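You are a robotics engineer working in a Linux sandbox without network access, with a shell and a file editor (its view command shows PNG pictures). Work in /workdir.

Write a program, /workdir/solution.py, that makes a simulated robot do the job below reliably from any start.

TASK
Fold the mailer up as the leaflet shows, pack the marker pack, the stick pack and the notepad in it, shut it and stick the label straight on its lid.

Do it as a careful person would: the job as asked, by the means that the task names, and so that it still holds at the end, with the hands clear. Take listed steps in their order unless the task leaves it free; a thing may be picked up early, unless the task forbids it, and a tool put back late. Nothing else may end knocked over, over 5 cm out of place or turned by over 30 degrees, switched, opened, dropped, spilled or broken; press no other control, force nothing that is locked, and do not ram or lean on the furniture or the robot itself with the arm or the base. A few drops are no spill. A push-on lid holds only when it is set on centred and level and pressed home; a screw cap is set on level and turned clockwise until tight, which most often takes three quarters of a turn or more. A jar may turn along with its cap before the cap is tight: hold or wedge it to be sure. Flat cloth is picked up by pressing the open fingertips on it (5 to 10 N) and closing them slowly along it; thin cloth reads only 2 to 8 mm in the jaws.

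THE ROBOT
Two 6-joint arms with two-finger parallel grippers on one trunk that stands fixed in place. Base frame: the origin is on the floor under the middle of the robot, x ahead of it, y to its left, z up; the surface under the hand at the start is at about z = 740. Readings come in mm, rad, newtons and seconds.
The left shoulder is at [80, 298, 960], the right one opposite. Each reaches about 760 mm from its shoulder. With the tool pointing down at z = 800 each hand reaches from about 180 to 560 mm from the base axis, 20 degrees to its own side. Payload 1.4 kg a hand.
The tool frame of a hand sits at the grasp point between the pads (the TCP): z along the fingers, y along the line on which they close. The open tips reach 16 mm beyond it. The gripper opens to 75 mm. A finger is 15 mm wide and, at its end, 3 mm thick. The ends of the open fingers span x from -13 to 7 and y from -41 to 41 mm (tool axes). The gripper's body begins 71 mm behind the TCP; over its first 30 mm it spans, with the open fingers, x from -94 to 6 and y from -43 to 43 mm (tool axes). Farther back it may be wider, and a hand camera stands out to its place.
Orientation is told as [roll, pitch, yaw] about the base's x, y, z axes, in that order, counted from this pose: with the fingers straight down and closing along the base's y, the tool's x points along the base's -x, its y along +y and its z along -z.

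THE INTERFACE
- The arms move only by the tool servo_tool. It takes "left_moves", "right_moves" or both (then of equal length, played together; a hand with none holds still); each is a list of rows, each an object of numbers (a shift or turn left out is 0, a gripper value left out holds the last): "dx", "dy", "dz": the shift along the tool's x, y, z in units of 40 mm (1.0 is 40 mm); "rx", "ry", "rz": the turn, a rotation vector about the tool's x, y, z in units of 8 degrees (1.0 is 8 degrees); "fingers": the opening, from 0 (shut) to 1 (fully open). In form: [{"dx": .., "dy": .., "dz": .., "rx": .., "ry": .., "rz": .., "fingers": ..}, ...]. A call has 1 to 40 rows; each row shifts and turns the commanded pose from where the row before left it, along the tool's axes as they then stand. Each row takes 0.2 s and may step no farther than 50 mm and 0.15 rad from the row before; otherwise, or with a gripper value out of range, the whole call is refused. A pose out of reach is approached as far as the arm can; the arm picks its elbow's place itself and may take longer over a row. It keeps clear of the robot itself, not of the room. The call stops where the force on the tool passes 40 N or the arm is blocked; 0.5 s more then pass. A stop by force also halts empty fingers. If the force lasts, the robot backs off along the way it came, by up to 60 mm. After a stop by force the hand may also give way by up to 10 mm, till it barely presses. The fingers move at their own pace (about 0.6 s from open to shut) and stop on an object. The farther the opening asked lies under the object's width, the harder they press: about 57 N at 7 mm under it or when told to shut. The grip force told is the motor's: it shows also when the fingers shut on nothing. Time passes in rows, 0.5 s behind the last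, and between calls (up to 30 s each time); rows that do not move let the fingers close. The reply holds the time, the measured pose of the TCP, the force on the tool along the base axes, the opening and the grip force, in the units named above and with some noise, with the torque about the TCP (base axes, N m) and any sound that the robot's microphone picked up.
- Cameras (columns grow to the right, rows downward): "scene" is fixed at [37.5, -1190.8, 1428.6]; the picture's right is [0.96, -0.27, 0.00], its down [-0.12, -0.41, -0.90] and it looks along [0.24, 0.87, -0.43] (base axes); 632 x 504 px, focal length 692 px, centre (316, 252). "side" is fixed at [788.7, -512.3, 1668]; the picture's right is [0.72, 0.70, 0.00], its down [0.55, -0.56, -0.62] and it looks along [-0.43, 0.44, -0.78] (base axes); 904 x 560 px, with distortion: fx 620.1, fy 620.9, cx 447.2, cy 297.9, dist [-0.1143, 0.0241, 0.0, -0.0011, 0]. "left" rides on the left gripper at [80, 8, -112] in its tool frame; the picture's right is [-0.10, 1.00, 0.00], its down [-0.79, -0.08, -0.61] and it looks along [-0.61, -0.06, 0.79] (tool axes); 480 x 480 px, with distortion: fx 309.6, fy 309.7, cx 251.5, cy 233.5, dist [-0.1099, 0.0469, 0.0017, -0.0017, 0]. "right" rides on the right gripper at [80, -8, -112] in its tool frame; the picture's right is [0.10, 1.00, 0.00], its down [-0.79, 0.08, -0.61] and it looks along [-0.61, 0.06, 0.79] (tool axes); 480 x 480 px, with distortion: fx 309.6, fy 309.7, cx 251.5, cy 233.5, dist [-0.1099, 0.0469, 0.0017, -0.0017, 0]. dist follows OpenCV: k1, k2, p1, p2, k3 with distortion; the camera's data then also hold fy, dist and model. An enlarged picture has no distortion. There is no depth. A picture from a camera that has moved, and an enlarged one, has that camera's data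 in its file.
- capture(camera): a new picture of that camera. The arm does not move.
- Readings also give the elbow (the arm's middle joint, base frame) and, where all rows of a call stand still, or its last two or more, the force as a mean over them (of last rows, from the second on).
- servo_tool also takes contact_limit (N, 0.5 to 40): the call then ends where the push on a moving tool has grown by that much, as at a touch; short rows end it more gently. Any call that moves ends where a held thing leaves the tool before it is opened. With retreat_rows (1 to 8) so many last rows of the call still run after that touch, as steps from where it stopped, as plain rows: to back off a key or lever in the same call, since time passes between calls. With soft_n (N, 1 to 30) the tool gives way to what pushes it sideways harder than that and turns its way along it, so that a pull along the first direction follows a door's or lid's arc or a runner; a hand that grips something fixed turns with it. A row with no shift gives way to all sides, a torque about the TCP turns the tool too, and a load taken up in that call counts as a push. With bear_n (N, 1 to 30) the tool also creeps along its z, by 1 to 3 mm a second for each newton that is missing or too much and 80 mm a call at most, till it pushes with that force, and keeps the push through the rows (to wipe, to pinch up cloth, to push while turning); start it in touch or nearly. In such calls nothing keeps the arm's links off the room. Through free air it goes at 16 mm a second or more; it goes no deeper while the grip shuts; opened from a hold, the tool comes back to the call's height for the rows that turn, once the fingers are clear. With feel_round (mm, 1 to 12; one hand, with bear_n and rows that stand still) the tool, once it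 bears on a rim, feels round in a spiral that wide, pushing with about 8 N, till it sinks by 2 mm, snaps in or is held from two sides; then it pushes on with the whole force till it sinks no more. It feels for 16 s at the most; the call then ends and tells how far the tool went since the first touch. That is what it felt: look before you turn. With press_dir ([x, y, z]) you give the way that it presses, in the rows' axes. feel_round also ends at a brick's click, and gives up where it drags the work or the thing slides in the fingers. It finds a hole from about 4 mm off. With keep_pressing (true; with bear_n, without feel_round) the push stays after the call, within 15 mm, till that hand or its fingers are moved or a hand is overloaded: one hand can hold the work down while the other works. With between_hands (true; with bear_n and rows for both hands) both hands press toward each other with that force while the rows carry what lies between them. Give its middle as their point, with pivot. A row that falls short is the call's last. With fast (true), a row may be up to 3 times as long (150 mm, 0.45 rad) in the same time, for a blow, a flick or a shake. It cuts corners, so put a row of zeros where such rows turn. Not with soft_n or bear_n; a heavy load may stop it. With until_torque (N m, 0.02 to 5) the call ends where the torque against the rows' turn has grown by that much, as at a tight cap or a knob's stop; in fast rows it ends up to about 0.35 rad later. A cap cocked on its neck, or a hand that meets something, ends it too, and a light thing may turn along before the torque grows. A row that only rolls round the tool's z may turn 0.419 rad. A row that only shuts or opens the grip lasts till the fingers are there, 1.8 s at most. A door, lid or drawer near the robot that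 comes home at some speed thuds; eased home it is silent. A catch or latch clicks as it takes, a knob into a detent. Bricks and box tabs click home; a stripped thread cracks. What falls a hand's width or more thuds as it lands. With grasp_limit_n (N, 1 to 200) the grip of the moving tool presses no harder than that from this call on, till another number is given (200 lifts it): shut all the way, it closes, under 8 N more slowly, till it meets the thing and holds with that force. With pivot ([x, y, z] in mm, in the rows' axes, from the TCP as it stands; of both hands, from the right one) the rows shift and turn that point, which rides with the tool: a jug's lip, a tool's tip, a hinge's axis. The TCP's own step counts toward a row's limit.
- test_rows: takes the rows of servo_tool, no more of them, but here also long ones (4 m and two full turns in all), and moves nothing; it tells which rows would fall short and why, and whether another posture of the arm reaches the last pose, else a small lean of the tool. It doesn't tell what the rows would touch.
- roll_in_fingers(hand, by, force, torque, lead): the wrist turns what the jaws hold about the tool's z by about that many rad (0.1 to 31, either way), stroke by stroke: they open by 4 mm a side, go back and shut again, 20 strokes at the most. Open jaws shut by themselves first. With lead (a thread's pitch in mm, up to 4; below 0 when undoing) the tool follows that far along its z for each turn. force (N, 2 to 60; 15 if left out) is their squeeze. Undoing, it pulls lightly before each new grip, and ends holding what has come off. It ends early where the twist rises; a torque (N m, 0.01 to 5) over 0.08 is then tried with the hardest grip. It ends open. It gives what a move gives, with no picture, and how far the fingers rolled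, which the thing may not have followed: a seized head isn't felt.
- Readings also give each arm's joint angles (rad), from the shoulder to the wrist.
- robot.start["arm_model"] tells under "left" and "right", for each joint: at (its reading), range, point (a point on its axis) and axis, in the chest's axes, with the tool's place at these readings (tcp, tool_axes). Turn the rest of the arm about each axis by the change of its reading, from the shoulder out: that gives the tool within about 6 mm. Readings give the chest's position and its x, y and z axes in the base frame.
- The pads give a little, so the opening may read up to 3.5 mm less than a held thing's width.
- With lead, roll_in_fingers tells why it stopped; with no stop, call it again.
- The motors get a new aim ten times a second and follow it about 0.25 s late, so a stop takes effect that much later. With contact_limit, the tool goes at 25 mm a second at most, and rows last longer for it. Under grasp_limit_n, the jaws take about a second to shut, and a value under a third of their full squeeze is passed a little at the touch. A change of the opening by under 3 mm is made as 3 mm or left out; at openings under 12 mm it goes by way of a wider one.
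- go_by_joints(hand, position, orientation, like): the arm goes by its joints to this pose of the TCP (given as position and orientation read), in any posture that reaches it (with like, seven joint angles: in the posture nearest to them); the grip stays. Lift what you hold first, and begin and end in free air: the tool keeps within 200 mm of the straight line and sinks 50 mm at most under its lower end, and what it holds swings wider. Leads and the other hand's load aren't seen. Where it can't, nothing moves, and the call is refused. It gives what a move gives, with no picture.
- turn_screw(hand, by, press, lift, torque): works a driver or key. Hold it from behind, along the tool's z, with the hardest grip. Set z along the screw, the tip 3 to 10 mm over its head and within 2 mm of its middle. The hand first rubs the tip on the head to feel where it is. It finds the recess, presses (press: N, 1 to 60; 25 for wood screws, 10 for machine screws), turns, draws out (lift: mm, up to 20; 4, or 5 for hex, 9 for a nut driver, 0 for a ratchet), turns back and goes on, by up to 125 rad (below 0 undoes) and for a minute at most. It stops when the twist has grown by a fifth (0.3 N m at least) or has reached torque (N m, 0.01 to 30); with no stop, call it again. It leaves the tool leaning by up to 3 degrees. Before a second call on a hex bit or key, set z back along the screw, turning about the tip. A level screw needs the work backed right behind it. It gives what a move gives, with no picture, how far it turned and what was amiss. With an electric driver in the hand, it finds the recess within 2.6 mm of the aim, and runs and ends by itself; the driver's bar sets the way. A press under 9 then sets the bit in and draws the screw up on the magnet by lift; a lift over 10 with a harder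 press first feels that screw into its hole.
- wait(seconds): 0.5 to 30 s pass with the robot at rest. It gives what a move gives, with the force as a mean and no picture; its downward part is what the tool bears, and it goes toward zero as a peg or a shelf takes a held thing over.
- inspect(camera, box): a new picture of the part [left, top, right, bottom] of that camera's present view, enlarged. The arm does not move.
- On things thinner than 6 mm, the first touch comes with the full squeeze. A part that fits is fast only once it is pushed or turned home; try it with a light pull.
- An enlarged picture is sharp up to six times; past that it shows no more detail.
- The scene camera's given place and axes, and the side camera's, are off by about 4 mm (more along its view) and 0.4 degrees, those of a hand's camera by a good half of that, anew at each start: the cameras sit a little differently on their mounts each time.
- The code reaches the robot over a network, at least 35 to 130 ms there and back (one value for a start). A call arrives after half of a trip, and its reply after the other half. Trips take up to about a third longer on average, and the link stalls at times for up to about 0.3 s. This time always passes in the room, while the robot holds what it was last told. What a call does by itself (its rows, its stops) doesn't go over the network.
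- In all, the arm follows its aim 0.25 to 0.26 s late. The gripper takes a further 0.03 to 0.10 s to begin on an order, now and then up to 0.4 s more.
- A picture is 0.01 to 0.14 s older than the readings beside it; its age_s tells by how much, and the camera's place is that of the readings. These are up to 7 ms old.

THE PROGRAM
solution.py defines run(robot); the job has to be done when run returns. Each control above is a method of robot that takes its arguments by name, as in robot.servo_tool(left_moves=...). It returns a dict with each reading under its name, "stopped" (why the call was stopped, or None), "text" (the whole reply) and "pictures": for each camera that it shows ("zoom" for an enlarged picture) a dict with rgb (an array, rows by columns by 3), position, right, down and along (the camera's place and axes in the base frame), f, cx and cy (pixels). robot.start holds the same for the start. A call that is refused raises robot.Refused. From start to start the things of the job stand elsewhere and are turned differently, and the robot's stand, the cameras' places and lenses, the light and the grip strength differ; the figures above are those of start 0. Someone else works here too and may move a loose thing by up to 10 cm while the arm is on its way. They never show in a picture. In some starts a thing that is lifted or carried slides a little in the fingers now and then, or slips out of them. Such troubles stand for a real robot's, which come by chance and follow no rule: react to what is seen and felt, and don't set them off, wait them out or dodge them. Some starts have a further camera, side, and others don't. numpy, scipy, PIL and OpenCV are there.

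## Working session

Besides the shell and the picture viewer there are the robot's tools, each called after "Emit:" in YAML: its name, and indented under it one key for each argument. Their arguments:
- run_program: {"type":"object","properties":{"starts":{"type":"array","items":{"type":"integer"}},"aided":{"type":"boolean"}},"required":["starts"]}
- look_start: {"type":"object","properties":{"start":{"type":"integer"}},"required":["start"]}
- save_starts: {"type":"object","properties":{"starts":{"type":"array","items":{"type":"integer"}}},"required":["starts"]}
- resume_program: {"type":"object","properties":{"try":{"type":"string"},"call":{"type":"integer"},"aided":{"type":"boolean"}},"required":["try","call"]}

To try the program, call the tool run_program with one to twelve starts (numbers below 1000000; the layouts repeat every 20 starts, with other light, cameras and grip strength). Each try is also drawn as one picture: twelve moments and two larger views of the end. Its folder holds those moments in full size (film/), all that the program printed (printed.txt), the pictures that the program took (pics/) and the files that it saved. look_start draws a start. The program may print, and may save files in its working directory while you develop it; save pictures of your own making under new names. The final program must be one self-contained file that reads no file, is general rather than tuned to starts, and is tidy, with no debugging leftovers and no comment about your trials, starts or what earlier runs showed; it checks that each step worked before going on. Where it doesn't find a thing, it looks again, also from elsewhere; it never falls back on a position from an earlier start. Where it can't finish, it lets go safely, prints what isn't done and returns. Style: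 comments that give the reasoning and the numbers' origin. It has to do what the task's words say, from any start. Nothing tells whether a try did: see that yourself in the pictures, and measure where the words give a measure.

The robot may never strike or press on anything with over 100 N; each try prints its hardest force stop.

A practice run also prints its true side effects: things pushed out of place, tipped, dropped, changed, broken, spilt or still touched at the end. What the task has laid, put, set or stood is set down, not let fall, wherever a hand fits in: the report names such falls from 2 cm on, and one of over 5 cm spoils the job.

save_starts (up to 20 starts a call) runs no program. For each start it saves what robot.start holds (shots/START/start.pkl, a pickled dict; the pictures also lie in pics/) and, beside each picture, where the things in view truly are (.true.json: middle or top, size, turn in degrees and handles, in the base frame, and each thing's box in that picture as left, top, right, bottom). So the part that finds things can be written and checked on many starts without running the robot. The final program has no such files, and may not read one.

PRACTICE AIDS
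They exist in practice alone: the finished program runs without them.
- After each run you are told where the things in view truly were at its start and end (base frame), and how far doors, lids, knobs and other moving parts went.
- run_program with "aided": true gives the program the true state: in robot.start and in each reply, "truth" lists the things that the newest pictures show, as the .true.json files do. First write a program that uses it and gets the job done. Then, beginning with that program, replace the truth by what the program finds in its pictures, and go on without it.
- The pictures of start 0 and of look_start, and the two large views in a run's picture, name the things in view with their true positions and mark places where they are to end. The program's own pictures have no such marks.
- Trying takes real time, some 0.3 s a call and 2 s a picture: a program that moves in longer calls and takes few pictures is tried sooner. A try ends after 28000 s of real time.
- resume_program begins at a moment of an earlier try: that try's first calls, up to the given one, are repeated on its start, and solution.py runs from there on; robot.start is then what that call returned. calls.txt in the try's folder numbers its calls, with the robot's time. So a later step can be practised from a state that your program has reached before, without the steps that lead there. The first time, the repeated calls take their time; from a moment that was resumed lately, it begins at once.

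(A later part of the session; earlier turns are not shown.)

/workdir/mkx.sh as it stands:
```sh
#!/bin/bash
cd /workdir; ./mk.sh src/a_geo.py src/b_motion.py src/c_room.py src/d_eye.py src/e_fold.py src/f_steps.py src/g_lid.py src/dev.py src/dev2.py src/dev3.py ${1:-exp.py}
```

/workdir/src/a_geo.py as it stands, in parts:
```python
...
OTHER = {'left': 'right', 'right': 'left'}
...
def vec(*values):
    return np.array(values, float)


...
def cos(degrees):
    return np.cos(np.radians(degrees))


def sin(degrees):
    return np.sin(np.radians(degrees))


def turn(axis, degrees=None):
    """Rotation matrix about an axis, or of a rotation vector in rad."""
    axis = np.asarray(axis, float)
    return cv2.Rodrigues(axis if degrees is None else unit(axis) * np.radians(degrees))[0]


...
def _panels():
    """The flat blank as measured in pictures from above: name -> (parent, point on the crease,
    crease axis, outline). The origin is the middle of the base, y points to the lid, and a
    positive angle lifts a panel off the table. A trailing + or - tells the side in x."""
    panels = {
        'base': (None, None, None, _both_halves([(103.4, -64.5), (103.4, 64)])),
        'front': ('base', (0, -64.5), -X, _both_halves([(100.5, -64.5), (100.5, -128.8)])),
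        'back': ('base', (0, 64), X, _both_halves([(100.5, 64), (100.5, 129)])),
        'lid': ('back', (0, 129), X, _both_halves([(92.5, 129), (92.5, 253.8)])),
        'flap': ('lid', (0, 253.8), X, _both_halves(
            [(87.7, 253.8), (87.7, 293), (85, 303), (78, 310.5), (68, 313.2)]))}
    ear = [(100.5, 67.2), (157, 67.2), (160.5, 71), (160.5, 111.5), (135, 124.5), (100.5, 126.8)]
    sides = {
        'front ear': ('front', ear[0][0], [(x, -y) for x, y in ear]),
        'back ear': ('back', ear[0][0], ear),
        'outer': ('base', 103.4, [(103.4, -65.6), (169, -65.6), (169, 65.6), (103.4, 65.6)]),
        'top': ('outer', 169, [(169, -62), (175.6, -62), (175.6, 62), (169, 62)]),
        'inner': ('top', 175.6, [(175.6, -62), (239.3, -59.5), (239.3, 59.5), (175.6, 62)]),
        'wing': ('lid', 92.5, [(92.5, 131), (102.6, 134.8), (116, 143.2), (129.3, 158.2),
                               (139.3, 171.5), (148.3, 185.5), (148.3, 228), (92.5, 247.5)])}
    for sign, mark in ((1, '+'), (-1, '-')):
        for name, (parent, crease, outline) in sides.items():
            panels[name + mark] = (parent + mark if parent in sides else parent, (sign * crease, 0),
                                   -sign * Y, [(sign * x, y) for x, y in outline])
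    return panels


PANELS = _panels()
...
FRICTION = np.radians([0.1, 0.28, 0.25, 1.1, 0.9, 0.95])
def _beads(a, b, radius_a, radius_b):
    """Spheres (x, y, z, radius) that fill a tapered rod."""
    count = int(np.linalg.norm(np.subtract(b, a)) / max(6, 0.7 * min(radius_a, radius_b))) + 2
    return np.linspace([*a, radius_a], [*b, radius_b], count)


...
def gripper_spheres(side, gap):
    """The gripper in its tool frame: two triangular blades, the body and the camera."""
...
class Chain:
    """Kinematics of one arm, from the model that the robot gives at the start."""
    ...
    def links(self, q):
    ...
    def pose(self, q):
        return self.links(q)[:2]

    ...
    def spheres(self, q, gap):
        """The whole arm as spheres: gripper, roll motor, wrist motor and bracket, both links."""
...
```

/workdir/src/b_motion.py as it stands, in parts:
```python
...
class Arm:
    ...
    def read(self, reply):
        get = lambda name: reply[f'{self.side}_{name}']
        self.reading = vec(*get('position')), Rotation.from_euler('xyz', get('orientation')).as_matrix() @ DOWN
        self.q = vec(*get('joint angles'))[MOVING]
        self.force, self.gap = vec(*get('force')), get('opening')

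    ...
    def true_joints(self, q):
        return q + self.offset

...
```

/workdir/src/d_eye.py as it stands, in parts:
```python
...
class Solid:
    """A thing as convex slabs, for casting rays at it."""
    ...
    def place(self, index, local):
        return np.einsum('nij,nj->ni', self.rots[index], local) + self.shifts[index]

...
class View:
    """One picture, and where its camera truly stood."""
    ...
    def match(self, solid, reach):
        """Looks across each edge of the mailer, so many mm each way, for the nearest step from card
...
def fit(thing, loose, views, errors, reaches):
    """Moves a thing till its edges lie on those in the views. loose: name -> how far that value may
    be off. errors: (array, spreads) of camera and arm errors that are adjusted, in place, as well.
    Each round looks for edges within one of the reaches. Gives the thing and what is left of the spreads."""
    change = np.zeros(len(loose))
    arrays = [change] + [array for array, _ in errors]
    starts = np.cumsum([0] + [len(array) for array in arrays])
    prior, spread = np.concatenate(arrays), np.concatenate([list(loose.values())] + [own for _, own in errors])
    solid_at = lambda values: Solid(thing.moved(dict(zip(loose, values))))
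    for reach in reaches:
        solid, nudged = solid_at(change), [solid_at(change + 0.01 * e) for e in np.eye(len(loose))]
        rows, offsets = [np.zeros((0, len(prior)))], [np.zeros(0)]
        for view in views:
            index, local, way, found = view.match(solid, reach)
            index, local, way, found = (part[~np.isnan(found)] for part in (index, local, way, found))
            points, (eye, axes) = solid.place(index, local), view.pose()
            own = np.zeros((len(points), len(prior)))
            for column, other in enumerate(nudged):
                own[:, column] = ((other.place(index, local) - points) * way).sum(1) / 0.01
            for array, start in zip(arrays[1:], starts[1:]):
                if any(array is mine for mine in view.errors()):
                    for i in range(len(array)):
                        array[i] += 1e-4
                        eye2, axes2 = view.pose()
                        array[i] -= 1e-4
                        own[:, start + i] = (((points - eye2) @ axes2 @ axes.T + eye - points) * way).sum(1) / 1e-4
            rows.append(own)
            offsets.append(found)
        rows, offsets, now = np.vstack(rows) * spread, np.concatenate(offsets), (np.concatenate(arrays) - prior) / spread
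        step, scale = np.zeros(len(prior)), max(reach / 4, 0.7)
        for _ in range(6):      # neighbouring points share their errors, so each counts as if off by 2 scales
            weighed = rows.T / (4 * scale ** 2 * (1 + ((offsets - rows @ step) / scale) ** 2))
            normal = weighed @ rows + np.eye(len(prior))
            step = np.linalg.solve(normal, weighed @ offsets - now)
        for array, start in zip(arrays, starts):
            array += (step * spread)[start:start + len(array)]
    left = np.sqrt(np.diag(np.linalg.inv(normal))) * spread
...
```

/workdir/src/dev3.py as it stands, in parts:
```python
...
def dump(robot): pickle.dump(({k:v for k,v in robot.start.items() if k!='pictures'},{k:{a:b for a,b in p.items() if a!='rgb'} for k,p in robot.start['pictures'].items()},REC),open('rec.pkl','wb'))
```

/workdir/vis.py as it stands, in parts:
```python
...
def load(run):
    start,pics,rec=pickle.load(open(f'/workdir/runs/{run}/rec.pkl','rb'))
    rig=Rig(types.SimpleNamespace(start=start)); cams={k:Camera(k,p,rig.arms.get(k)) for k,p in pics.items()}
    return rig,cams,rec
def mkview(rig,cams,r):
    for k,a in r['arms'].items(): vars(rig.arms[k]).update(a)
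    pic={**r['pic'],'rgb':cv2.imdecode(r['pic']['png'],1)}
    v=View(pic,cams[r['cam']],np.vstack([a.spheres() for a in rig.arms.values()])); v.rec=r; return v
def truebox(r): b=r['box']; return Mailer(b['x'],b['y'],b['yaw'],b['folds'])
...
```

View /workdir/v/a.png

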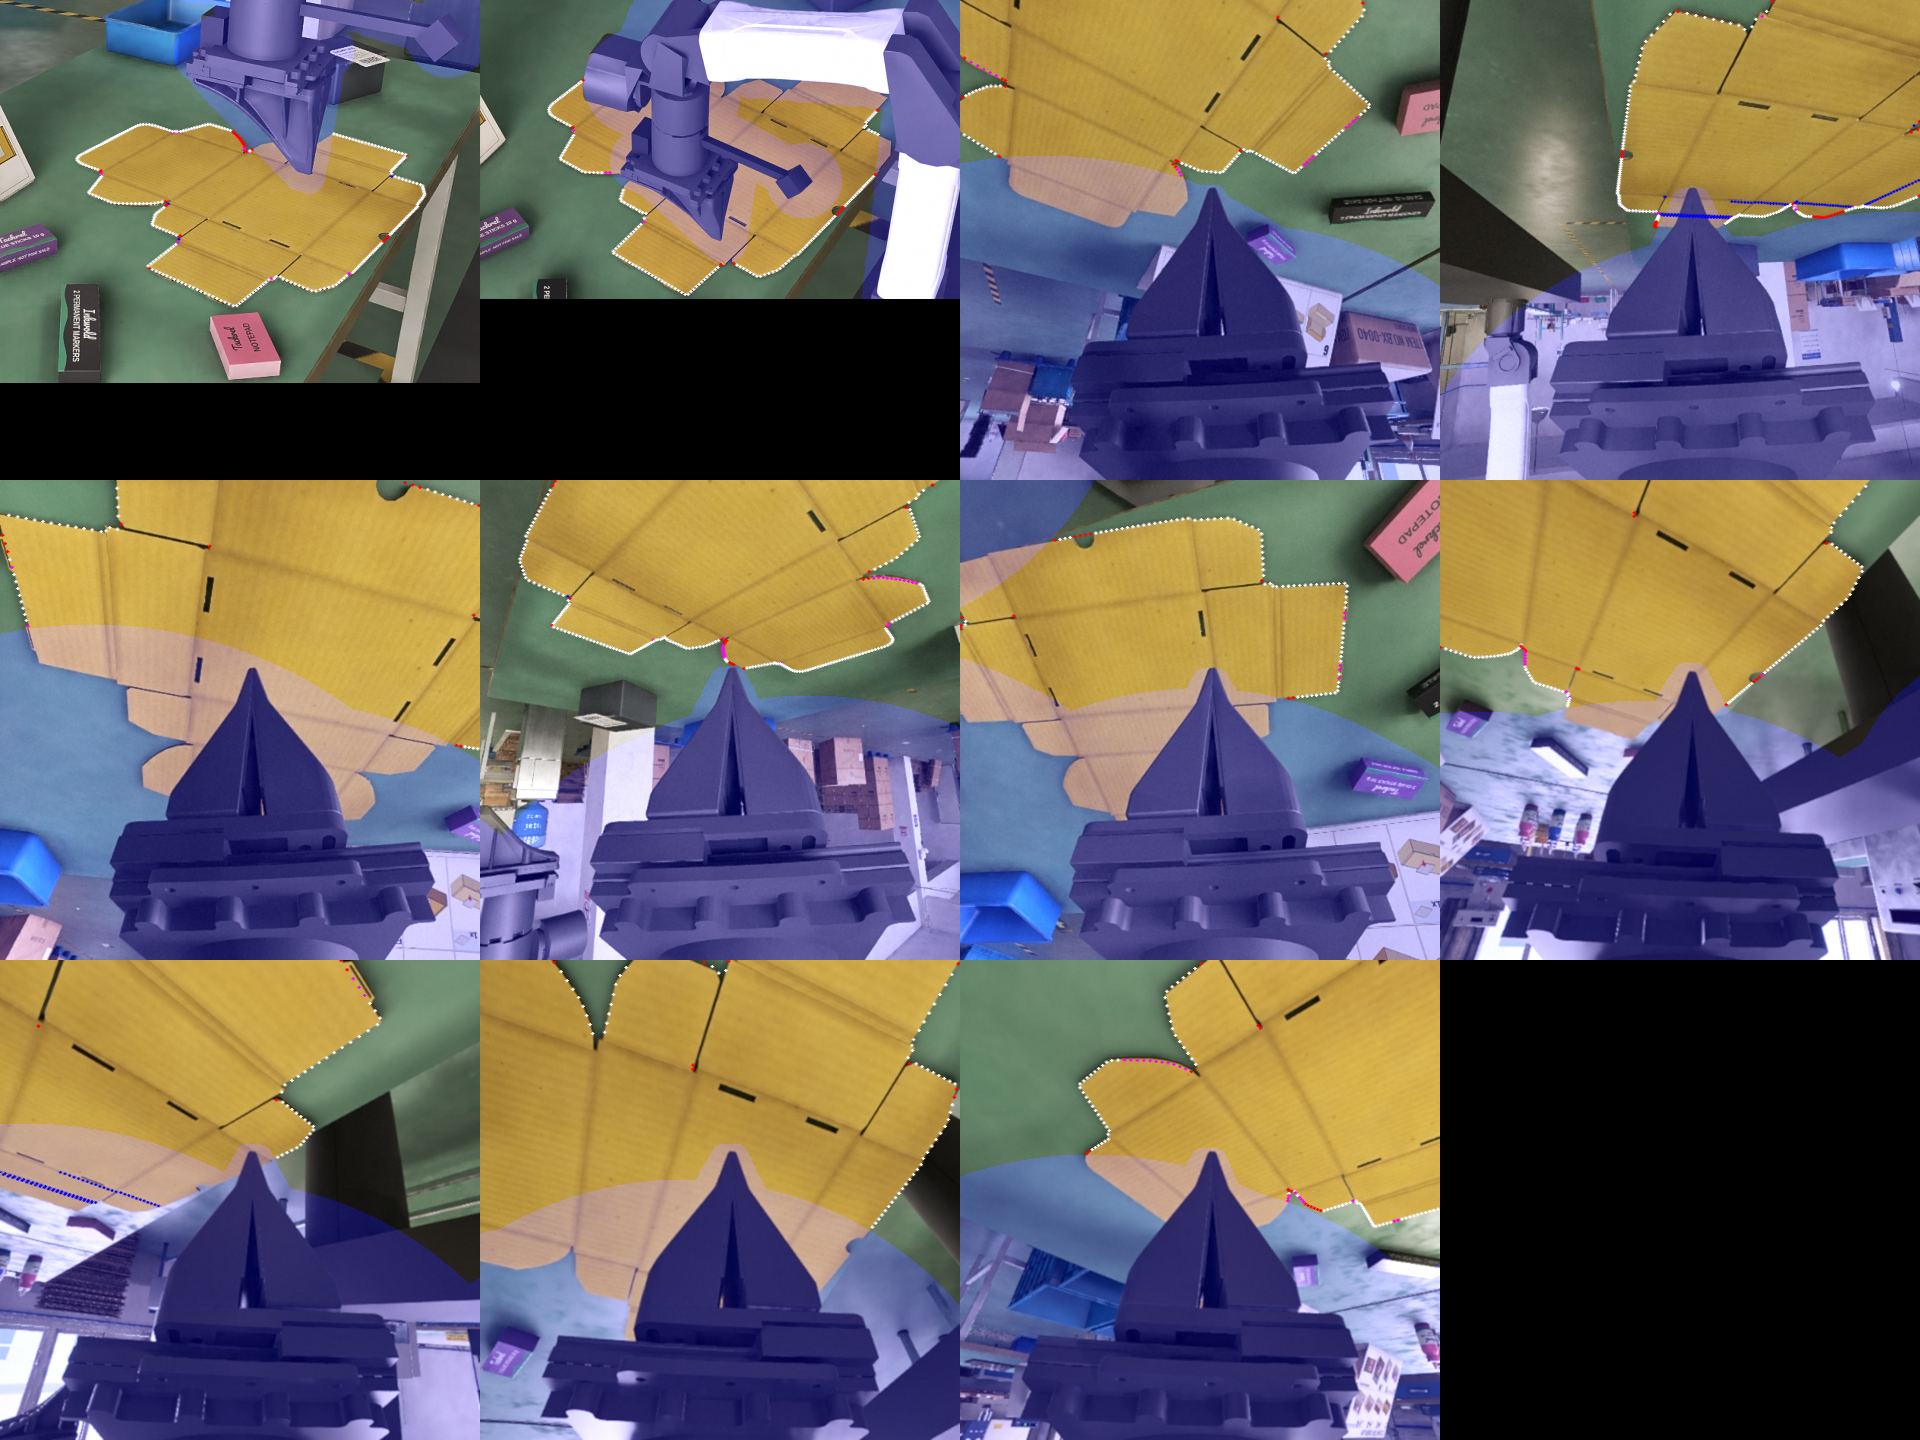

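```bash
cd /workdir && python3 - <<'E'
s=open('vis.py').read()
s=s.replace("v=View(pic,cams[r['cam']],np.vstack([a.spheres() for a in rig.arms.values()]))","v=View(pic,cams[r['cam']],np.vstack([a.spheres() if k!=r['cam'] else a.spheres()[:len(gripper_spheres(k,0))-len(_beads((-14,0,-135),(92,8,-123),8,8))-1] for k,a in rig.arms.items()]))")
open('vis.py','w').write(s)
E
cat > t1.py <<'E'
from vis import *
out={}; acc={}
for run in ('081_start2','081_start10','081_start38'):
    rig,cams,rec=load(run); box=truebox(rec[0]); t=time.time()
    views=[mkview(rig,cams,r) for r in rec]
    for v in views:
        if v.camera.arm: fit(box,{},[v],[(v.play,np.radians([1,1,1,3,3,3]))],(40,30,20,12,8,5))
        else: fit(box,{},[v],[(v.camera.error,vec(3,3,5,.005,.005,.005))],(20,12,8,5))
    # rebase: offsets = median play
    for side in OTHER:
        med=np.median([v.play for v in views if v.camera.name==side],axis=0); rig.arms[side].offset[:]=med
        for v in views:
            if v.camera.name==side: v.play-=med
    for it in range(2):
        # priors are about zero: fit with explicit zero prior
        errs=[(v.play,np.radians([.3,.3,.3,1,1,1])) for v in views if v.camera.arm]+[(a.offset,np.radians([2,2,2,3,3,3])) for a in rig.arms.values()]+[(c.error,vec(1.3,1.3,2,.0025,.0025,.0025)*(1 if c.arm else 1.8)) for c in cams.values()]
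        box,left=fit(box,dict(x=.4,y=.4,yaw=.4),views,errs,(5,3,3))
    print(run,'%.1fs'%(time.time()-t),box.x,box.y,box.yaw)
    for c in cams.values(): print(c.name,c.error[:3],np.degrees(c.error[3:]).round(2), np.degrees(c.arm.offset) if c.arm else '')
    s=Solid(box); names=list(PANELS)
    res=[]
    for v in views:
        i,l,w,f=v.match(s,4)
        if v.camera.arm:
            res.append(dict(side=v.camera.name,q=v.q,pose=v.pose(),given=v.given,tot=v.play+v.camera.arm.offset,drag=v.rec['arms'][v.camera.name]['drag'],n=(abs(f)<1).sum(),told=v.rec['arms'][v.camera.name]['told']))
            ok=abs(w[:,2])<0.6
            for a,b,c,ww in zip(i[ok],l[ok],f[ok],w[ok]): acc.setdefault((names[a].rstrip('+-'),abs(round(b[0])),round(b[1])),[]).append(c)
    out[run]=res
pickle.dump(out,open('cal.pkl','wb'))
for k in sorted(acc):
    a=np.array(acc[k]); m=np.nanmedian(a) if (~np.isnan(a)).any() else np.nan
    if len(a)>10 and (not abs(m)<0.5 or np.isnan(a).mean()>.3): print(k,'%.1f'%m,'%d%%'%(100*np.isnan(a).mean()),end='; ')
E
python3 t1.py
```

```text
081_start2 7.4s 384.4094686092862 50.49677207032075 -90.7388496957689
scene [-0.8 -1.1 10.9] [ 0.2 -0.4  0. ] 
right [-0.6 -1.   5.9] [ 0.2 -0.   0. ] [ 1.7 -3.7  3.9 -4.5 -0.6  0.9]
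left [ 0.1 -0.2  0.6] [0. 0. 0.] [ 0.8 -1.3  0.8 -1.1  1.  -1.3]
side [3.5 2.3 6.3] [ 0.   0.1 -0.1] 
081_start10 7.3s 315.6721821175293 62.600028067814435 -88.71682948438274
scene [-1.2  2.6 -0.7] [0.3 0.4 0.1] 
right [-0.3 -1.   0.8] [-0.  0.  0.] [ 0.8 -0.4  0.8 -1.8  1.7  2.3]
left [ 1.5  1.8 -2.4] [ 0.  -0.  -0.1] [-0.7  2.9 -1.9  3.8  2.3 -2.9]
side [-3.4  0.5 -0. ] [-0.1  0.  -0.1] 
081_start38 6.8s 407.0638123468065 -6.411497677536363 -96.83019868149121
scene [-3.6  1.2  0.9] [-0.2  0.2  0.3] 
right [ 1.   1.4 -0.4] [ 0.1 -0.  -0.1] [ 0.3  1.2 -0.4 -0.4  0.6 -3.2]
left [ 0.6 -1.6  2.2] [ 0. -0. -0.] [-0.7 -1.2  1.2 -1.4 -2.7  1.7]
side [-2.7  1.9  7.4] [-0.1  0.4  0. ] 
('back', 98, 129) -1.1 94%; ('back', 100, 66) nan 100%; ('back', 100, 126) 0.6 46%; ('back ear', 103, 67) nan 100%; ('back ear', 103, 127) 1.0 42%; ('back ear', 109, 126) 0.9 16%; ('back ear', 115, 126) 0.9 5%; ('back ear', 121, 125) 0.9 2%; ('back ear', 126, 125) 0.9 2%; ('back ear', 132, 125) 0.8 1%; ('back ear', 138, 123) 0.5 3%; ('back ear', 159, 69) -0.8 71%; ('base', 101, 64) nan 100%; ('flap', 80, 309) -0.9 0%; ('flap', 83, 305) -0.9 4%; ('front', 3, -129) -0.1 97%; ('front', 8, -129) -2.1 77%; ('front', 100, -67) nan 100%; ('front ear', 159, -69) -0.5 68%; ('inner', 237, -60) -0.7 31%; ('inner', 239, -57) -0.6 6%; ('inner', 239, -52) -0.6 3%; ('inner', 239, -41) 1.5 18%; ('inner', 239, -36) 1.3 14%; ('inner', 239, -31) 1.2 8%; ('inner', 239, -26) 1.6 10%; ('inner', 239, -16) -0.6 5%; ('inner', 239, -10) -0.7 5%; ('inner', 239, -5) -0.6 2%; ('inner', 239, 0) -0.6 2%; ('inner', 239, 5) -0.6 2%; ('inner', 239, 10) -0.6 2%; ('inner', 239, 16) -0.7 5%; ('inner', 239, 26) 1.8 5%; ('inner', 239, 31) 1.6 2%; ('inner', 239, 36) 1.3 2%; ('inner', 239, 41) 1.6 5%; ('inner', 239, 52) -0.8 5%; ('inner',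 239, 57) -0.8 7%; ('lid', 90, 254) 1.0 5%; ('lid', 92, 246) 1.7 7%; ('lid', 92, 251) 0.6 4%; ('outer', 161, 66) 0.6 15%; ('outer', 166, 66) 0.6 2%; ('wing', 95, 132) -1.3 92%; ('wing', 100, 134) 0.5 70%; ('wing', 105, 136) 1.3 18%; ('wing', 109, 139) 2.0 11%; ('wing', 114, 142) 1.6 5%; ('wing', 118, 145) 1.9 4%; ('wing', 121, 149) 2.2 5%; ('wing', 124, 153) 2.2 6%; ('wing', 128, 156) 2.1 5%; ('wing', 131, 160) 2.0 8%; ('wing', 134, 165) 1.8 5%; ('wing', 138, 169) 1.5 7%; ('wing', 141, 174) 1.2 6%; ('wing', 144, 178) 1.0 4%; ('wing', 147, 183) 0.5 5%; 
```

```bash
cd /workdir && python3 - <<'E'
s=open('src/a_geo.py').read()
s=s.replace("[(87.7, 253.8), (87.7, 293), (85, 303), (78, 310.5), (68, 313.2)]","[(87.7, 253.8), (87.7, 293), (84.3, 302.6), (77.4, 309.8), (68, 313.2)]")
s=s.replace("(135, 124.5), (100.5, 126.8)]","(135, 125.2), (100.5, 127.5)]")
s=s.replace("(239.3, -59.5), (239.3, 59.5)","(238.7, -59.5), (238.7, 59.5)")
s=s.replace("""[(92.5, 131), (102.6, 134.8), (116, 143.2), (129.3, 158.2),
                               (139.3, 171.5), (148.3, 185.5), (148.3, 228), (92.5, 247.5)]""","""[(92.5, 131), (103, 133.6), (117.2, 141.8), (131, 156.8),
                               (140.5, 170.7), (148.4, 185), (148.3, 228), (92.5, 247.5)]""")
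open('src/a_geo.py','w').write(s)
s=open('src/d_eye.py').read()
s=s.replace("prior, spread = np.concatenate(arrays), np.concatenate([list(loose.values())] + [own for _, own in errors])","spread = np.concatenate([list(loose.values())] + [own for _, own in errors])")
s=s.replace("len(prior)","len(spread)").replace("(np.concatenate(arrays) - prior) / spread","np.concatenate(arrays) / spread")
open('src/d_eye.py','w').write(s)
E
cat > t1.py <<'E'
from vis import *
out={}
for run in ('081_start2','081_start10','081_start38'):
    rig,cams,rec=load(run); box=truebox(rec[0]); t=time.time()
    views=[mkview(rig,cams,r) for r in rec]
    for v in views:
        if v.camera.arm: fit(box,{},[v],[(v.play,np.radians([1,1,1,3,3,3]))],(40,30,20,12,8,5))
        else: fit(box,{},[v],[(v.camera.error,vec(3,3,5,.005,.005,.005))],(20,12,8,5))
    errs=[(v.play,np.radians([.25,.25,.25,.8,.8,.8])) for v in views if v.camera.arm]+[(a.offset,np.radians([2,2,2,3,3,3])) for a in rig.arms.values()]+[(c.error,vec(1.3,1.3,2,.0025,.0025,.0025)*(1 if c.arm else 1.8)) for c in cams.values()]
    box,left=fit(box,dict(x=.4,y=.4,yaw=.4),views,errs,(5,3,3,3))
    print(run,'%.1fs'%(time.time()-t),box.x,box.y,box.yaw)
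    for c in cams.values(): print(c.name,c.error[:3],np.degrees(c.error[3:]).round(2), np.degrees(c.arm.offset) if c.arm else '')
    s=Solid(box); res=[]
    for v in views:
        i,l,w,f=v.match(s,4)
        if v.camera.arm:
            ch=v.camera.arm.chain; p,rot,pts,ax=ch.links(v.q)
            # gravity moment arms of a mass in the hand
            com=p+rot@vec(-35,0,-110); g=np.cross(ax,com-pts)@(-Z)
            d=dict(side=v.camera.name,q=v.q,play=v.play,g=g,drag=v.rec['arms'][v.camera.name]['drag']/FRICTION,n=(abs(f)<1).sum(),dp=ch.pose(v.camera.arm.true_joints(v.q)+v.play)[0]-ch.pose(v.camera.arm.true_joints(v.q))[0])
            res.append(d)
    out[run]=res
    for side in OTHER:
        R=[d for d in res if d['side']==side and d['n']>70]
        P=np.degrees([d['play'] for d in R]); G=np.array([d['g'] for d in R]); D=np.array([d['drag'] for d in R])
        print(side,len(R),'play sd',P.std(0).round(2).tolist(),'tcp rms',np.sqrt((np.array([d['dp'] for d in R])**2).mean(0)))
        print('   corr g',[round(np.corrcoef(P[:,j],G[:,j])[0,1],1) if G[:,j].std()>1e-6 else 0 for j in range(6)],'sign g',[round(np.corrcoef(P[:,j],np.tanh(G[:,j]/10))[0,1],1) if np.tanh(G[:,j]/10).std()>1e-3 else 0 for j in range(6)],'drag',[round(np.corrcoef(P[:,j],D[:,j])[0,1],1) for j in range(6)])
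pickle.dump(out,open('cal.pkl','wb'))
E
python3 t1.py | sed 's/np.float64//g'
```

```text
081_start2 6.8s 385.1237868183458 50.597093113862186 -90.50067863927448
scene [ 1.1 -1.3  9.6] [ 0.2 -0.6 -0.1] 
right [ 4.6  1.3 -5. ] [-0.  -0.1 -0.2] [ 1.3 -2.7  3.8 -6.1 -0.7  0.2]
left [ 0.1  0.4 -2.4] [0.  0.1 0.1] [ 0.6 -1.   0.9 -1.8  0.9 -1.2]
side [3.5 1.1 6. ] [-0.1  0.1 -0.4] 
left 21 play sd [0.12, 0.14, 0.1, 0.32, 0.19, 0.34] tcp rms [1.2 1.3 1.2]
   corr g [0, (0.4), (-0.4), (0.7), (0.5), (-0.3)] sign g [0, 0, 0, (0.6), (0.6), (-0.3)] drag [(0.2), (-0.1), (-0.4), (-0.6), (-0.4), (-0.4)]
right 22 play sd [0.26, 0.35, 0.28, 0.41, 0.22, 0.5] tcp rms [2.1 2.3 3.6]
   corr g [0, (0.8), (-0.1), (0.2), (0.1), (0.2)] sign g [0, 0, 0, (0.1), (-0.0), (0.2)] drag [(0.1), (0.5), (-0.4), (-0.3), (-0.7), (0.3)]
081_start10 6.2s 314.7043687595963 63.194025860953644 -88.19859362511143
scene [ 5.9  2.8 -3.4] [ 0.2  0.  -0.1] 
right [0.5 0.7 1.2] [-0. -0. -0.] [ 0.9 -0.5  1.1 -2.   1.6  1.8]
left [ 2.9 -1.   7. ] [ 0.3  0.  -0.1] [-0.9  2.7 -3.8  6.4  2.2 -3.6]
side [1.9 0.1 2.1] [-0.  -0.3 -0.4] 
left 21 play sd [0.43, 0.3, 0.23, 0.68, 0.41, 0.56] tcp rms [2.3 3.4 2.3]
   corr g [0, (-0.8), (0.5), (0.6), (-0.1), (-0.2)] sign g [0, 0, 0, (0.6), (0.0), (-0.2)] drag [(-0.3), (-0.7), (0.5), (-0.3), (-0.2), (-0.2)]
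right 22 play sd [0.12, 0.23, 0.15, 0.25, 0.24, 0.25] tcp rms [1.  1.3 2.2]
   corr g [0, (0.7), (-0.0), (0.5), (-0.5), (0.1)] sign g [0, 0, 0, (0.5), (-0.3), (0.1)] drag [(-0.3), (0.2), (-0.4), (-0.7), (-0.0), (-0.2)]
081_start38 4.9s 407.224278894967 -6.7892137250221865 -96.70131894707318
scene [-0.3  0.7  0.4] [-0.2  0.1  0.3] 
right [0.7 1.  4.6] [-0.  -0.1 -0.1] [ 0.1  1.  -1.   0.9  0.7 -3.7]
left [0.1 1.7 1.6] [ 0.  -0.1 -0.1] [-0.6 -1.2  2.1 -2.2 -2.6  1.8]
side [0.  0.4 5.1] [-0.1  0.3 -0.1] 
left 22 play sd [0.12, 0.21, 0.18, 0.28, 0.18, 0.23] tcp rms [1.2 0.8 2.1]
   corr g [0, (0.7), (-0.3), (0.8), (0.6), (-0.0)] sign g [0, 0, 0, (0.7), (0.6), (-0.0)] drag [(0.1), (-0.1), (-0.3), (-0.7), (-0.7), (-0.1)]
right 22 play sd [0.14, 0.12, 0.09, 0.19, 0.23, 0.2] tcp rms [1.  1.3 1.1]
   corr g [0, (-0.2), (0.4), (0.1), (-0.4), (-0.2)] sign g [0, 0, 0, (0.3), (-0.3), (-0.2)] drag [(-0.6), (-0.5), (0.2), (-0.6), (0.2), (-0.5)]
```

```bash
cd /workdir && cat > t1.py <<'E'
from vis import *
out={}
for run in ('081_start2','081_start10','081_start38'):
    rig,cams,rec=load(run); box=truebox(rec[0]); res=[]
    for r in rec[2:]:
        v=mkview(rig,cams,r); c=v.camera; c.error[:]=0
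        fit(box,{},[v],[(v.play,np.radians([1,1,1,3,3,3]))],(40,30,20,12,8,5))
        fit(box,{},[v],[(v.play,np.radians([3,3,3,6,6,6])),(c.error,vec(10,10,10,.02,.02,.02))],(5,3,3,2))
        s=Solid(box); i,l,w,f=v.match(s,2); ok=abs(f)<1; P=s.place(i,l)[ok]; w=w[ok]; eye,ax=v.pose()
        J=np.c_[w,np.cross(P-eye,w)]
        res.append(dict(side=c.name,q=v.q,eye=eye,ax=ax,H=J.T@J/1.0**2,n=ok.sum(),nn=len(f),drag=r['arms'][c.name]['drag']/FRICTION,seat=c.seat,jq=r['arms'][c.name]['q'],told=r['arms'][c.name]['told']))
    out[run]=(pickle.load(open(f'runs/{run}/rec.pkl','rb'))[0],(box.x,box.y),res)
    print(run,[(d['n'],d['nn']) for d in res if d['n']<.7*d['nn']])
pickle.dump(out,open('cal.pkl','wb'))
E
python3 t1.py | sed 's/np.int64//g'
cat > t2.py <<'E'
from vis import *
out=pickle.load(open('cal.pkl','rb'))
def feats(ch,d):
    q=d['q']; p,rot,pts,ax=ch.links(q); com=p+rot@vec(-35,0,-110)
    g=np.cross(ax,com-pts)@(-Z)/100
    return dict(one=np.ones(6),lin=q-np.radians([0,30,100,30,90,0]),g=g,sg=np.tanh(g*10),drag=d['drag'],s1=np.sin(q),c1=np.cos(q),s2=np.sin(2*q),c2=np.cos(2*q),s3=np.sin(3*q),c3=np.cos(3*q))
def model(ch,d,F,terms,x,cen):
    n=6*len(terms); dq=sum(x[6*i:6*i+6]*F[t] for i,t in enumerate(terms))
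    p,rot=ch.pose(d['q']+np.radians(dq)); e=x[n:n+6]; b=x[n+6:n+12]
    eye=p+rot@d['seat'][0]; ax=rot@d['seat'][1]; eye=eye+ax@e[:3]; ax=ax@turn(np.radians(e[3:]))
    Rb=turn(np.radians(b[3:])); c=vec(*cen,740); return c+Rb@(eye-c)+b[:3],Rb@ax
SIG=dict(one=[2,2,2,3,3,3],lin=[1]*6,g=[.3]*6,sg=[.5]*6,drag=[.4]*6,s1=[1]*6,c1=[1]*6,s2=[.5]*6,c2=[.5]*6,s3=[.3]*6,c3=[.3]*6)
def solve(ch,D,terms,cen,base):
    sig=np.r_[np.concatenate([SIG[t] for t in terms]),1.3,1.3,2,.15,.15,.15,base]
    Fs=[feats(ch,d) for d in D]
    def W(d):
        p,rot,pts,ax=ch.links(d['q']); Jq=np.r_[np.cross(ax,d['eye']-pts).T,ax.T]
        C=np.linalg.inv(d['H']+1e-6*np.eye(6))+Jq@np.diag(np.radians([.05,.05,.05,.15,.15,.15])**2)@Jq.T
        return np.linalg.cholesky(np.linalg.inv(C)).T
    Ws=[W(d) for d in D]
    def err(x,d,F):
        eye,ax=model(ch,d,F,terms,x,cen); return np.r_[eye-d['eye'],cv2.Rodrigues(ax@d['ax'].T)[0].ravel()]
    x=np.zeros(len(sig))
    for it in range(3):
        r=[w@err(x,d,F) for w,d,F in zip(Ws,D,Fs)]
        J=[np.array([w@err(x+1e-4*sig*e,d,F)-r0 for e in np.eye(len(x))]).T/1e-4 for w,d,F,r0 in zip(Ws,D,Fs,r)]
        A=np.vstack(J); N=A.T@A+np.eye(len(x)); x=x-sig*np.linalg.solve(N,A.T@np.concatenate(r)+x/sig)
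    r=[w@err(x,d,F) for w,d,F in zip(Ws,D,Fs)]; Ci=np.linalg.inv(N); E=[];A_=[]
    for w,d,j,r0 in zip(Ws,D,J,r):
        loo=np.linalg.solve(w,np.linalg.solve(np.eye(6)-j@Ci@j.T,r0)); tcp=ch.pose(d['q'])[0]
        if d['n']>110: E.append(loo[:3]+np.cross(loo[3:],tcp-d['eye'])); A_.append(np.degrees(loo[3:]))
    ev=-.5*(np.sum(np.square(r))+np.sum((x/sig)**2)+np.linalg.slogdet(N)[1])
    return x,np.sqrt(np.mean(np.square(E))*3),np.sqrt(np.mean(np.square(A_))*3),ev
if __name__=='__main__':
  for terms,base in eval(sys.argv[1]):
    line=''; xs=[]
    for run,(start,cen,res) in out.items():
        for side in OTHER:
            D=[d for d in res if d['side']==side and d['n']>40 and d['n']>.7*d['nn']]
            x,e,a,ev=solve(Chain(start,side),D,terms.split(),cen,[.4,.4,.2,.02,.02,.3] if not base else [3,3,3,.3,.3,.4]); line+='| %.1f %.2f %5.0f '%(e,a,ev); xs.append(x)
    print('%-26s'%terms,base,line)
    if len(sys.argv)>2:
        np.set_printoptions(precision=2)
        for i,t in enumerate(terms.split()+['mount','base']):
            print(t)
            for x in xs: print('   ',x[6*i:6*i+6])
E
python3 t2.py "[('one',0),('one',1),('one g',0),('one sg',0),('one drag',0),('one lin',0),('one s1 c1',0),('one s2 c2',0),('one s1 c1 s2 c2',0),('one g sg drag',0),('one g sg drag lin',0),('one g sg drag s1 c1',0),('one g sg drag s1 c1 s2 c2',0),('one g sg drag',1),('one g sg drag s1 c1',1)]"
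```

```text
081_start2 [((122), 178)]
081_start10 [((160), 248)]
081_start38 []
one                        0 | 2.2 0.52  -207 | 3.8 0.50  -808 | 4.2 0.65  -759 | 2.3 0.39  -229 | 2.6 0.45  -296 | 3.0 0.41  -207 
one                        1 | 1.7 0.42  -128 | 2.7 0.47  -242 | 1.8 0.50  -155 | 1.6 0.36  -124 | 1.8 0.36  -131 | 2.5 0.38  -141 
one g                      0 | 2.2 0.46  -194 | 3.5 0.61  -650 | 4.2 0.65  -676 | 2.2 0.41  -191 | 2.3 0.42  -253 | 3.0 0.40  -203 
one sg                     0 | 2.1 0.49  -195 | 3.8 0.48  -808 | 4.0 0.54  -704 | 2.1 0.40  -228 | 2.6 0.41  -295 | 2.9 0.40  -205 
one drag                   0 | 2.3 0.43  -188 | 3.8 0.56  -768 | 4.7 0.64  -681 | 2.3 0.39  -204 | 2.6 0.45  -281 | 2.5 0.44  -176 
one lin                    0 | 1.9 0.49  -175 | 3.4 0.71  -527 | 4.1 0.89  -573 | 2.2 0.42  -190 | 2.2 0.44  -215 | 2.9 0.38  -201 
one s1 c1                  0 | 2.0 0.49  -171 | 3.9 0.75  -539 | 3.9 0.91  -533 | 2.2 0.45  -187 | 2.3 0.45  -215 | 3.0 0.36  -196 
one s2 c2                  0 | 2.1 0.48  -172 | 4.2 0.77  -589 | 4.0 0.92  -582 | 2.3 0.40  -182 | 2.4 0.45  -215 | 3.0 0.39  -196 
one s1 c1 s2 c2            0 | 2.1 0.54  -177 | 3.5 0.72  -515 | 4.1 1.02  -523 | 2.3 0.48  -186 | 2.4 0.48  -219 | 3.0 0.40  -198 
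one g sg drag              0 | 2.3 0.44  -183 | 3.8 0.65  -652 | 4.4 0.62  -618 | 2.2 0.40  -186 | 2.3 0.43  -232 | 2.5 0.46  -176 
one g sg drag lin          0 | 2.0 0.44  -167 | 3.7 0.75  -494 | 4.1 0.90  -537 | 2.3 0.41  -185 | 2.2 0.43  -213 | 2.5 0.45  -175 
one g sg drag s1 c1        0 | 1.9 0.45  -156 | 4.1 0.79  -500 | 3.9 1.04  -503 | 2.3 0.42  -183 | 2.3 0.45  -212 | 2.5 0.44  -176 
one g sg drag s1 c1 s2 c2  0 | 2.0 0.51  -162 | 3.8 0.77  -485 | 4.0 1.30  -493 | 2.4 0.48  -187 | 2.4 0.47  -217 | 2.6 0.47  -182 
one g sg drag              1 | 1.6 0.33  -113 | 2.7 0.45  -199 | 1.7 0.30  -133 | 1.1 0.26  -106 | 1.4 0.27  -118 | 2.1 0.38  -133 
one g sg drag s1 c1        1 | 1.6 0.34  -121 | 3.0 0.48  -209 | 1.7 0.31  -146 | 1.2 0.28  -118 | 1.4 0.29  -131 | 2.2 0.40  -144 
```

```bash
cd /workdir && sed -i 's/\[3,3,3,.3,.3,.4\])/[3,3,3,.3*base,.3*base,.4])/' t2.py && python3 t2.py "[('one g sg drag',4)]" 1
```

```text
one g sg drag              4 | 1.7 0.32  -112 | 2.7 0.45  -199 | 1.7 0.31  -133 | 1.1 0.26  -103 | 1.4 0.27  -118 | 2.1 0.38  -134 
one
    [ 0.35  0.14  0.39 -2.44  0.22 -1.92]
    [ 0.58  0.33  0.05 -5.83 -1.42 -0.65]
    [-0.14 -0.69  0.29  4.77  1.47 -2.23]
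    [-0.12  0.49  0.14 -1.79  0.52  1.4 ]
    [-0.66 -0.37  0.56 -1.92 -3.23  2.12]
    [-0.3   1.07 -0.16  0.44  0.22 -3.75]
g
    [ 0.    0.09 -0.02  0.33  0.11 -0.  ]
    [ 0.    0.06 -0.03  0.36  0.06 -0.  ]
    [ 0.    0.11  0.19  0.11 -0.02 -0.  ]
    [ 0.    0.1  -0.05  0.12  0.03  0.  ]
    [ 0.    0.12 -0.06  0.16 -0.02  0.  ]
    [ 0.   -0.03  0.07 -0.1  -0.07 -0.  ]
sg
    [ 0.    0.01  0.02  0.07  0.11 -0.08]
    [ 0.    0.02  0.    0.29 -0.08 -0.01]
    [ 0.   -0.04  0.02  0.2  -0.07 -0.02]
    [0.   0.03 0.01 0.13 0.04 0.06]
    [ 0.   -0.02  0.03  0.12  0.03  0.02]
    [ 0.    0.07 -0.01  0.14 -0.02 -0.07]
drag
    [-0.1  -0.08 -0.05 -0.06 -0.1  -0.18]
    [-0.12 -0.01  0.12  0.14 -0.23 -0.22]
    [-0.08 -0.08 -0.04 -0.13 -0.22 -0.18]
    [-0.13 -0.06  0.   -0.09 -0.15 -0.16]
    [-0.07 -0.1  -0.03 -0.06 -0.15 -0.09]
    [-0.08 -0.07 -0.05 -0.11 -0.12 -0.11]
mount
    [ 1.93  2.05 -2.69  0.17  0.1   0.02]
    [ 1.48  1.8  -1.55  0.01 -0.01 -0.07]
    [ 0.26 -0.17  0.81  0.09  0.11  0.09]
    [-0.64  0.27  2.21 -0.15 -0.14 -0.08]
    [-0.93  2.29  2.96  0.07 -0.03  0.01]
    [ 0.88 -0.31  4.72 -0.21 -0.09 -0.12]
base
    [-3.09  1.27  4.76  0.22 -0.84  0.09]
    [-15.98  -8.44   4.04  -0.28  -0.71  -0.82]
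    [19.81 -2.37 -4.72  0.63 -0.3  -1.3 ]
    [-2.85 -0.97  3.81 -0.32 -1.09 -0.24]
    [-3.36  7.48  1.06  0.57 -0.49 -0.45]
    [ 3.38  2.79  4.2  -0.33 -0.58  0.  ]
```

```bash
cd /workdir && python3 - <<'E'
s=open('t2.py').read()
s=s.replace("1.3,1.3,2,.15,.15,.15,base]","MOUNT[base[0]],BASE[base[1]]]").replace("[.4,.4,.2,.02,.02,.3] if not base else [3,3,3,.3*base,.3*base,.4])","base)")
s=s.replace("def solve(","MOUNT=[[1.3,1.3,2,.15,.15,.15],[10,10,10,3,3,3],[2.5,2.5,2.5,.15,.15,.15],[10,10,10,.15,.15,.15]]; BASE=[[.4,.4,.2,.02,.02,.3],[15,15,15,.02,.02,.3],[15,15,15,1,1,1],[15,15,3,.3,.3,.5]]\ndef solve(")
s=s.replace("g=[.3]*6,sg=[.5]*6,drag=[.4]*6","g=[.15]*6,sg=[.1]*6,drag=[.12]*6")
open('t2.py','w').write(s)
E
python3 t2.py "[('one g sg drag',b) for b in ((1,0),(0,1),(0,2),(0,3),(1,2),(2,1),(2,2),(3,1),(3,2))]+[(t,(2,2)) for t in ('one','one drag','one g drag','one g sg drag lin','one g sg drag s1 c1','one g sg drag s2 c2')]";python3 t2.py "[('one g sg drag',(2,2))]" 1
```

```text
one g sg drag              (1, 0) | 2.2 0.43  -185 | 3.7 0.64  -660 | 4.4 0.62  -629 | 2.2 0.39  -190 | 2.2 0.43  -238 | 2.5 0.43  -177 
one g sg drag              (0, 1) | 1.9 0.43  -146 | 3.1 0.49  -220 | 2.2 0.42  -157 | 2.1 0.36  -171 | 2.1 0.37  -160 | 2.5 0.44  -156 
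one g sg drag              (0, 2) | 1.6 0.32  -107 | 2.7 0.44  -178 | 1.6 0.30  -103 | 1.1 0.26   -98 | 1.4 0.27  -109 | 2.2 0.37  -127 
one g sg drag              (0, 3) | 1.6 0.34  -107 | 2.7 0.44  -177 | 1.6 0.30  -103 | 1.1 0.26  -100 | 1.4 0.27  -108 | 2.2 0.37  -126 
one g sg drag              (1, 2) | 1.6 0.32  -114 | 2.7 0.44  -188 | 1.6 0.30  -114 | 1.1 0.26  -107 | 1.4 0.28  -117 | 2.2 0.37  -133 
one g sg drag              (2, 1) | 1.9 0.43  -146 | 3.1 0.50  -220 | 2.2 0.42  -159 | 2.1 0.36  -172 | 2.1 0.37  -159 | 2.5 0.44  -156 
one g sg drag              (2, 2) | 1.6 0.32  -106 | 2.7 0.44  -178 | 1.6 0.30  -104 | 1.1 0.26   -99 | 1.4 0.27  -108 | 2.2 0.37  -127 
one g sg drag              (3, 1) | 1.9 0.43  -149 | 3.1 0.50  -223 | 2.2 0.42  -163 | 2.1 0.36  -176 | 2.1 0.37  -162 | 2.5 0.44  -158 
one g sg drag              (3, 2) | 1.6 0.32  -109 | 2.7 0.44  -182 | 1.6 0.30  -109 | 1.1 0.26  -102 | 1.4 0.27  -111 | 2.2 0.37  -129 
one                        (2, 2) | 1.7 0.42  -129 | 2.8 0.47  -227 | 1.7 0.50  -131 | 1.6 0.36  -125 | 1.8 0.35  -128 | 2.5 0.38  -144 
one drag                   (2, 2) | 1.6 0.35  -108 | 2.7 0.45  -179 | 1.8 0.35  -112 | 1.2 0.30  -102 | 1.5 0.30  -112 | 2.2 0.37  -127 
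one g drag                 (2, 2) | 1.6 0.33  -106 | 2.7 0.44  -179 | 1.7 0.33  -108 | 1.2 0.27  -100 | 1.4 0.28  -108 | 2.2 0.37  -128 
one g sg drag lin          (2, 2) | 1.5 0.32  -110 | 2.8 0.43  -185 | 1.6 0.32  -113 | 1.2 0.26  -108 | 1.4 0.28  -116 | 2.1 0.38  -136 
one g sg drag s1 c1        (2, 2) | 1.5 0.32  -114 | 2.9 0.46  -188 | 1.6 0.33  -117 | 1.2 0.27  -111 | 1.4 0.30  -121 | 2.2 0.38  -140 
one g sg drag s2 c2        (2, 2) | 1.6 0.32  -117 | 3.0 0.47  -192 | 1.7 0.35  -118 | 1.2 0.25  -112 | 1.4 0.30  -122 | 2.2 0.39  -140 
one g sg drag              (2, 2) | 1.6 0.32  -106 | 2.7 0.44  -178 | 1.6 0.30  -104 | 1.1 0.26   -99 | 1.4 0.27  -108 | 2.2 0.37  -127 
one
    [ 0.23  0.23  0.29 -2.48  0.2  -1.89]
    [ 0.09  0.49 -0.24 -5.72 -1.42 -0.71]
    [ 0.62 -0.83  0.58  4.84  1.41 -2.15]
    [-0.23  0.73  0.02 -1.92  0.54  1.4 ]
    [-0.32 -0.37  0.34 -1.89 -3.24  2.12]
    [-0.27  1.27 -0.1   0.36  0.2  -3.79]
g
    [ 0.    0.08  0.03  0.13  0.05 -0.  ]
    [ 0.    0.03  0.06  0.18 -0.   -0.  ]
    [ 0.    0.11  0.11  0.11  0.01 -0.  ]
    [0.   0.08 0.03 0.08 0.02 0.  ]
    [0.   0.11 0.01 0.09 0.   0.  ]
    [ 0.   -0.02  0.06  0.01 -0.   -0.  ]
sg
    [ 0.    0.    0.    0.06  0.07 -0.  ]
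    [ 0.    0.   -0.    0.1  -0.05 -0.  ]
    [ 0.   -0.    0.    0.16 -0.01 -0.  ]
    [0.   0.   0.   0.11 0.04 0.  ]
    [ 0.   -0.    0.    0.08  0.01  0.  ]
    [ 0.    0.   -0.    0.1   0.01 -0.  ]
drag
    [-0.1  -0.08 -0.03 -0.07 -0.1  -0.17]
    [-0.12 -0.    0.11  0.07 -0.21 -0.2 ]
    [-0.07 -0.06 -0.03 -0.13 -0.17 -0.16]
    [-0.12 -0.06  0.01 -0.07 -0.14 -0.15]
    [-0.07 -0.09 -0.02 -0.07 -0.13 -0.09]
    [-0.07 -0.07 -0.03 -0.09 -0.11 -0.1 ]
mount
    [ 2.04  2.35 -2.87  0.2   0.08  0.05]
    [ 1.63  1.59 -1.34 -0.   -0.03 -0.04]
    [0.16 0.33 0.33 0.1  0.11 0.09]
    [-0.67 -0.09  2.57 -0.15 -0.12 -0.08]
    [-1.01  2.54  2.9   0.07 -0.    0.  ]
    [ 0.98 -0.65  5.04 -0.21 -0.09 -0.1 ]
base
    [-3.69  0.76  4.83  0.22 -0.85 -0.01]
    [-19.64  -6.17   4.06  -0.34  -0.62  -0.35]
    [23.8   0.8  -5.47  0.63 -0.4  -0.61]
    [-3.62 -0.49  5.39 -0.28 -1.11 -0.14]
    [-2.13 10.01  0.03  0.65 -0.41 -0.14]
    [ 4.15  2.83  6.11 -0.27 -0.71 -0.05]
```

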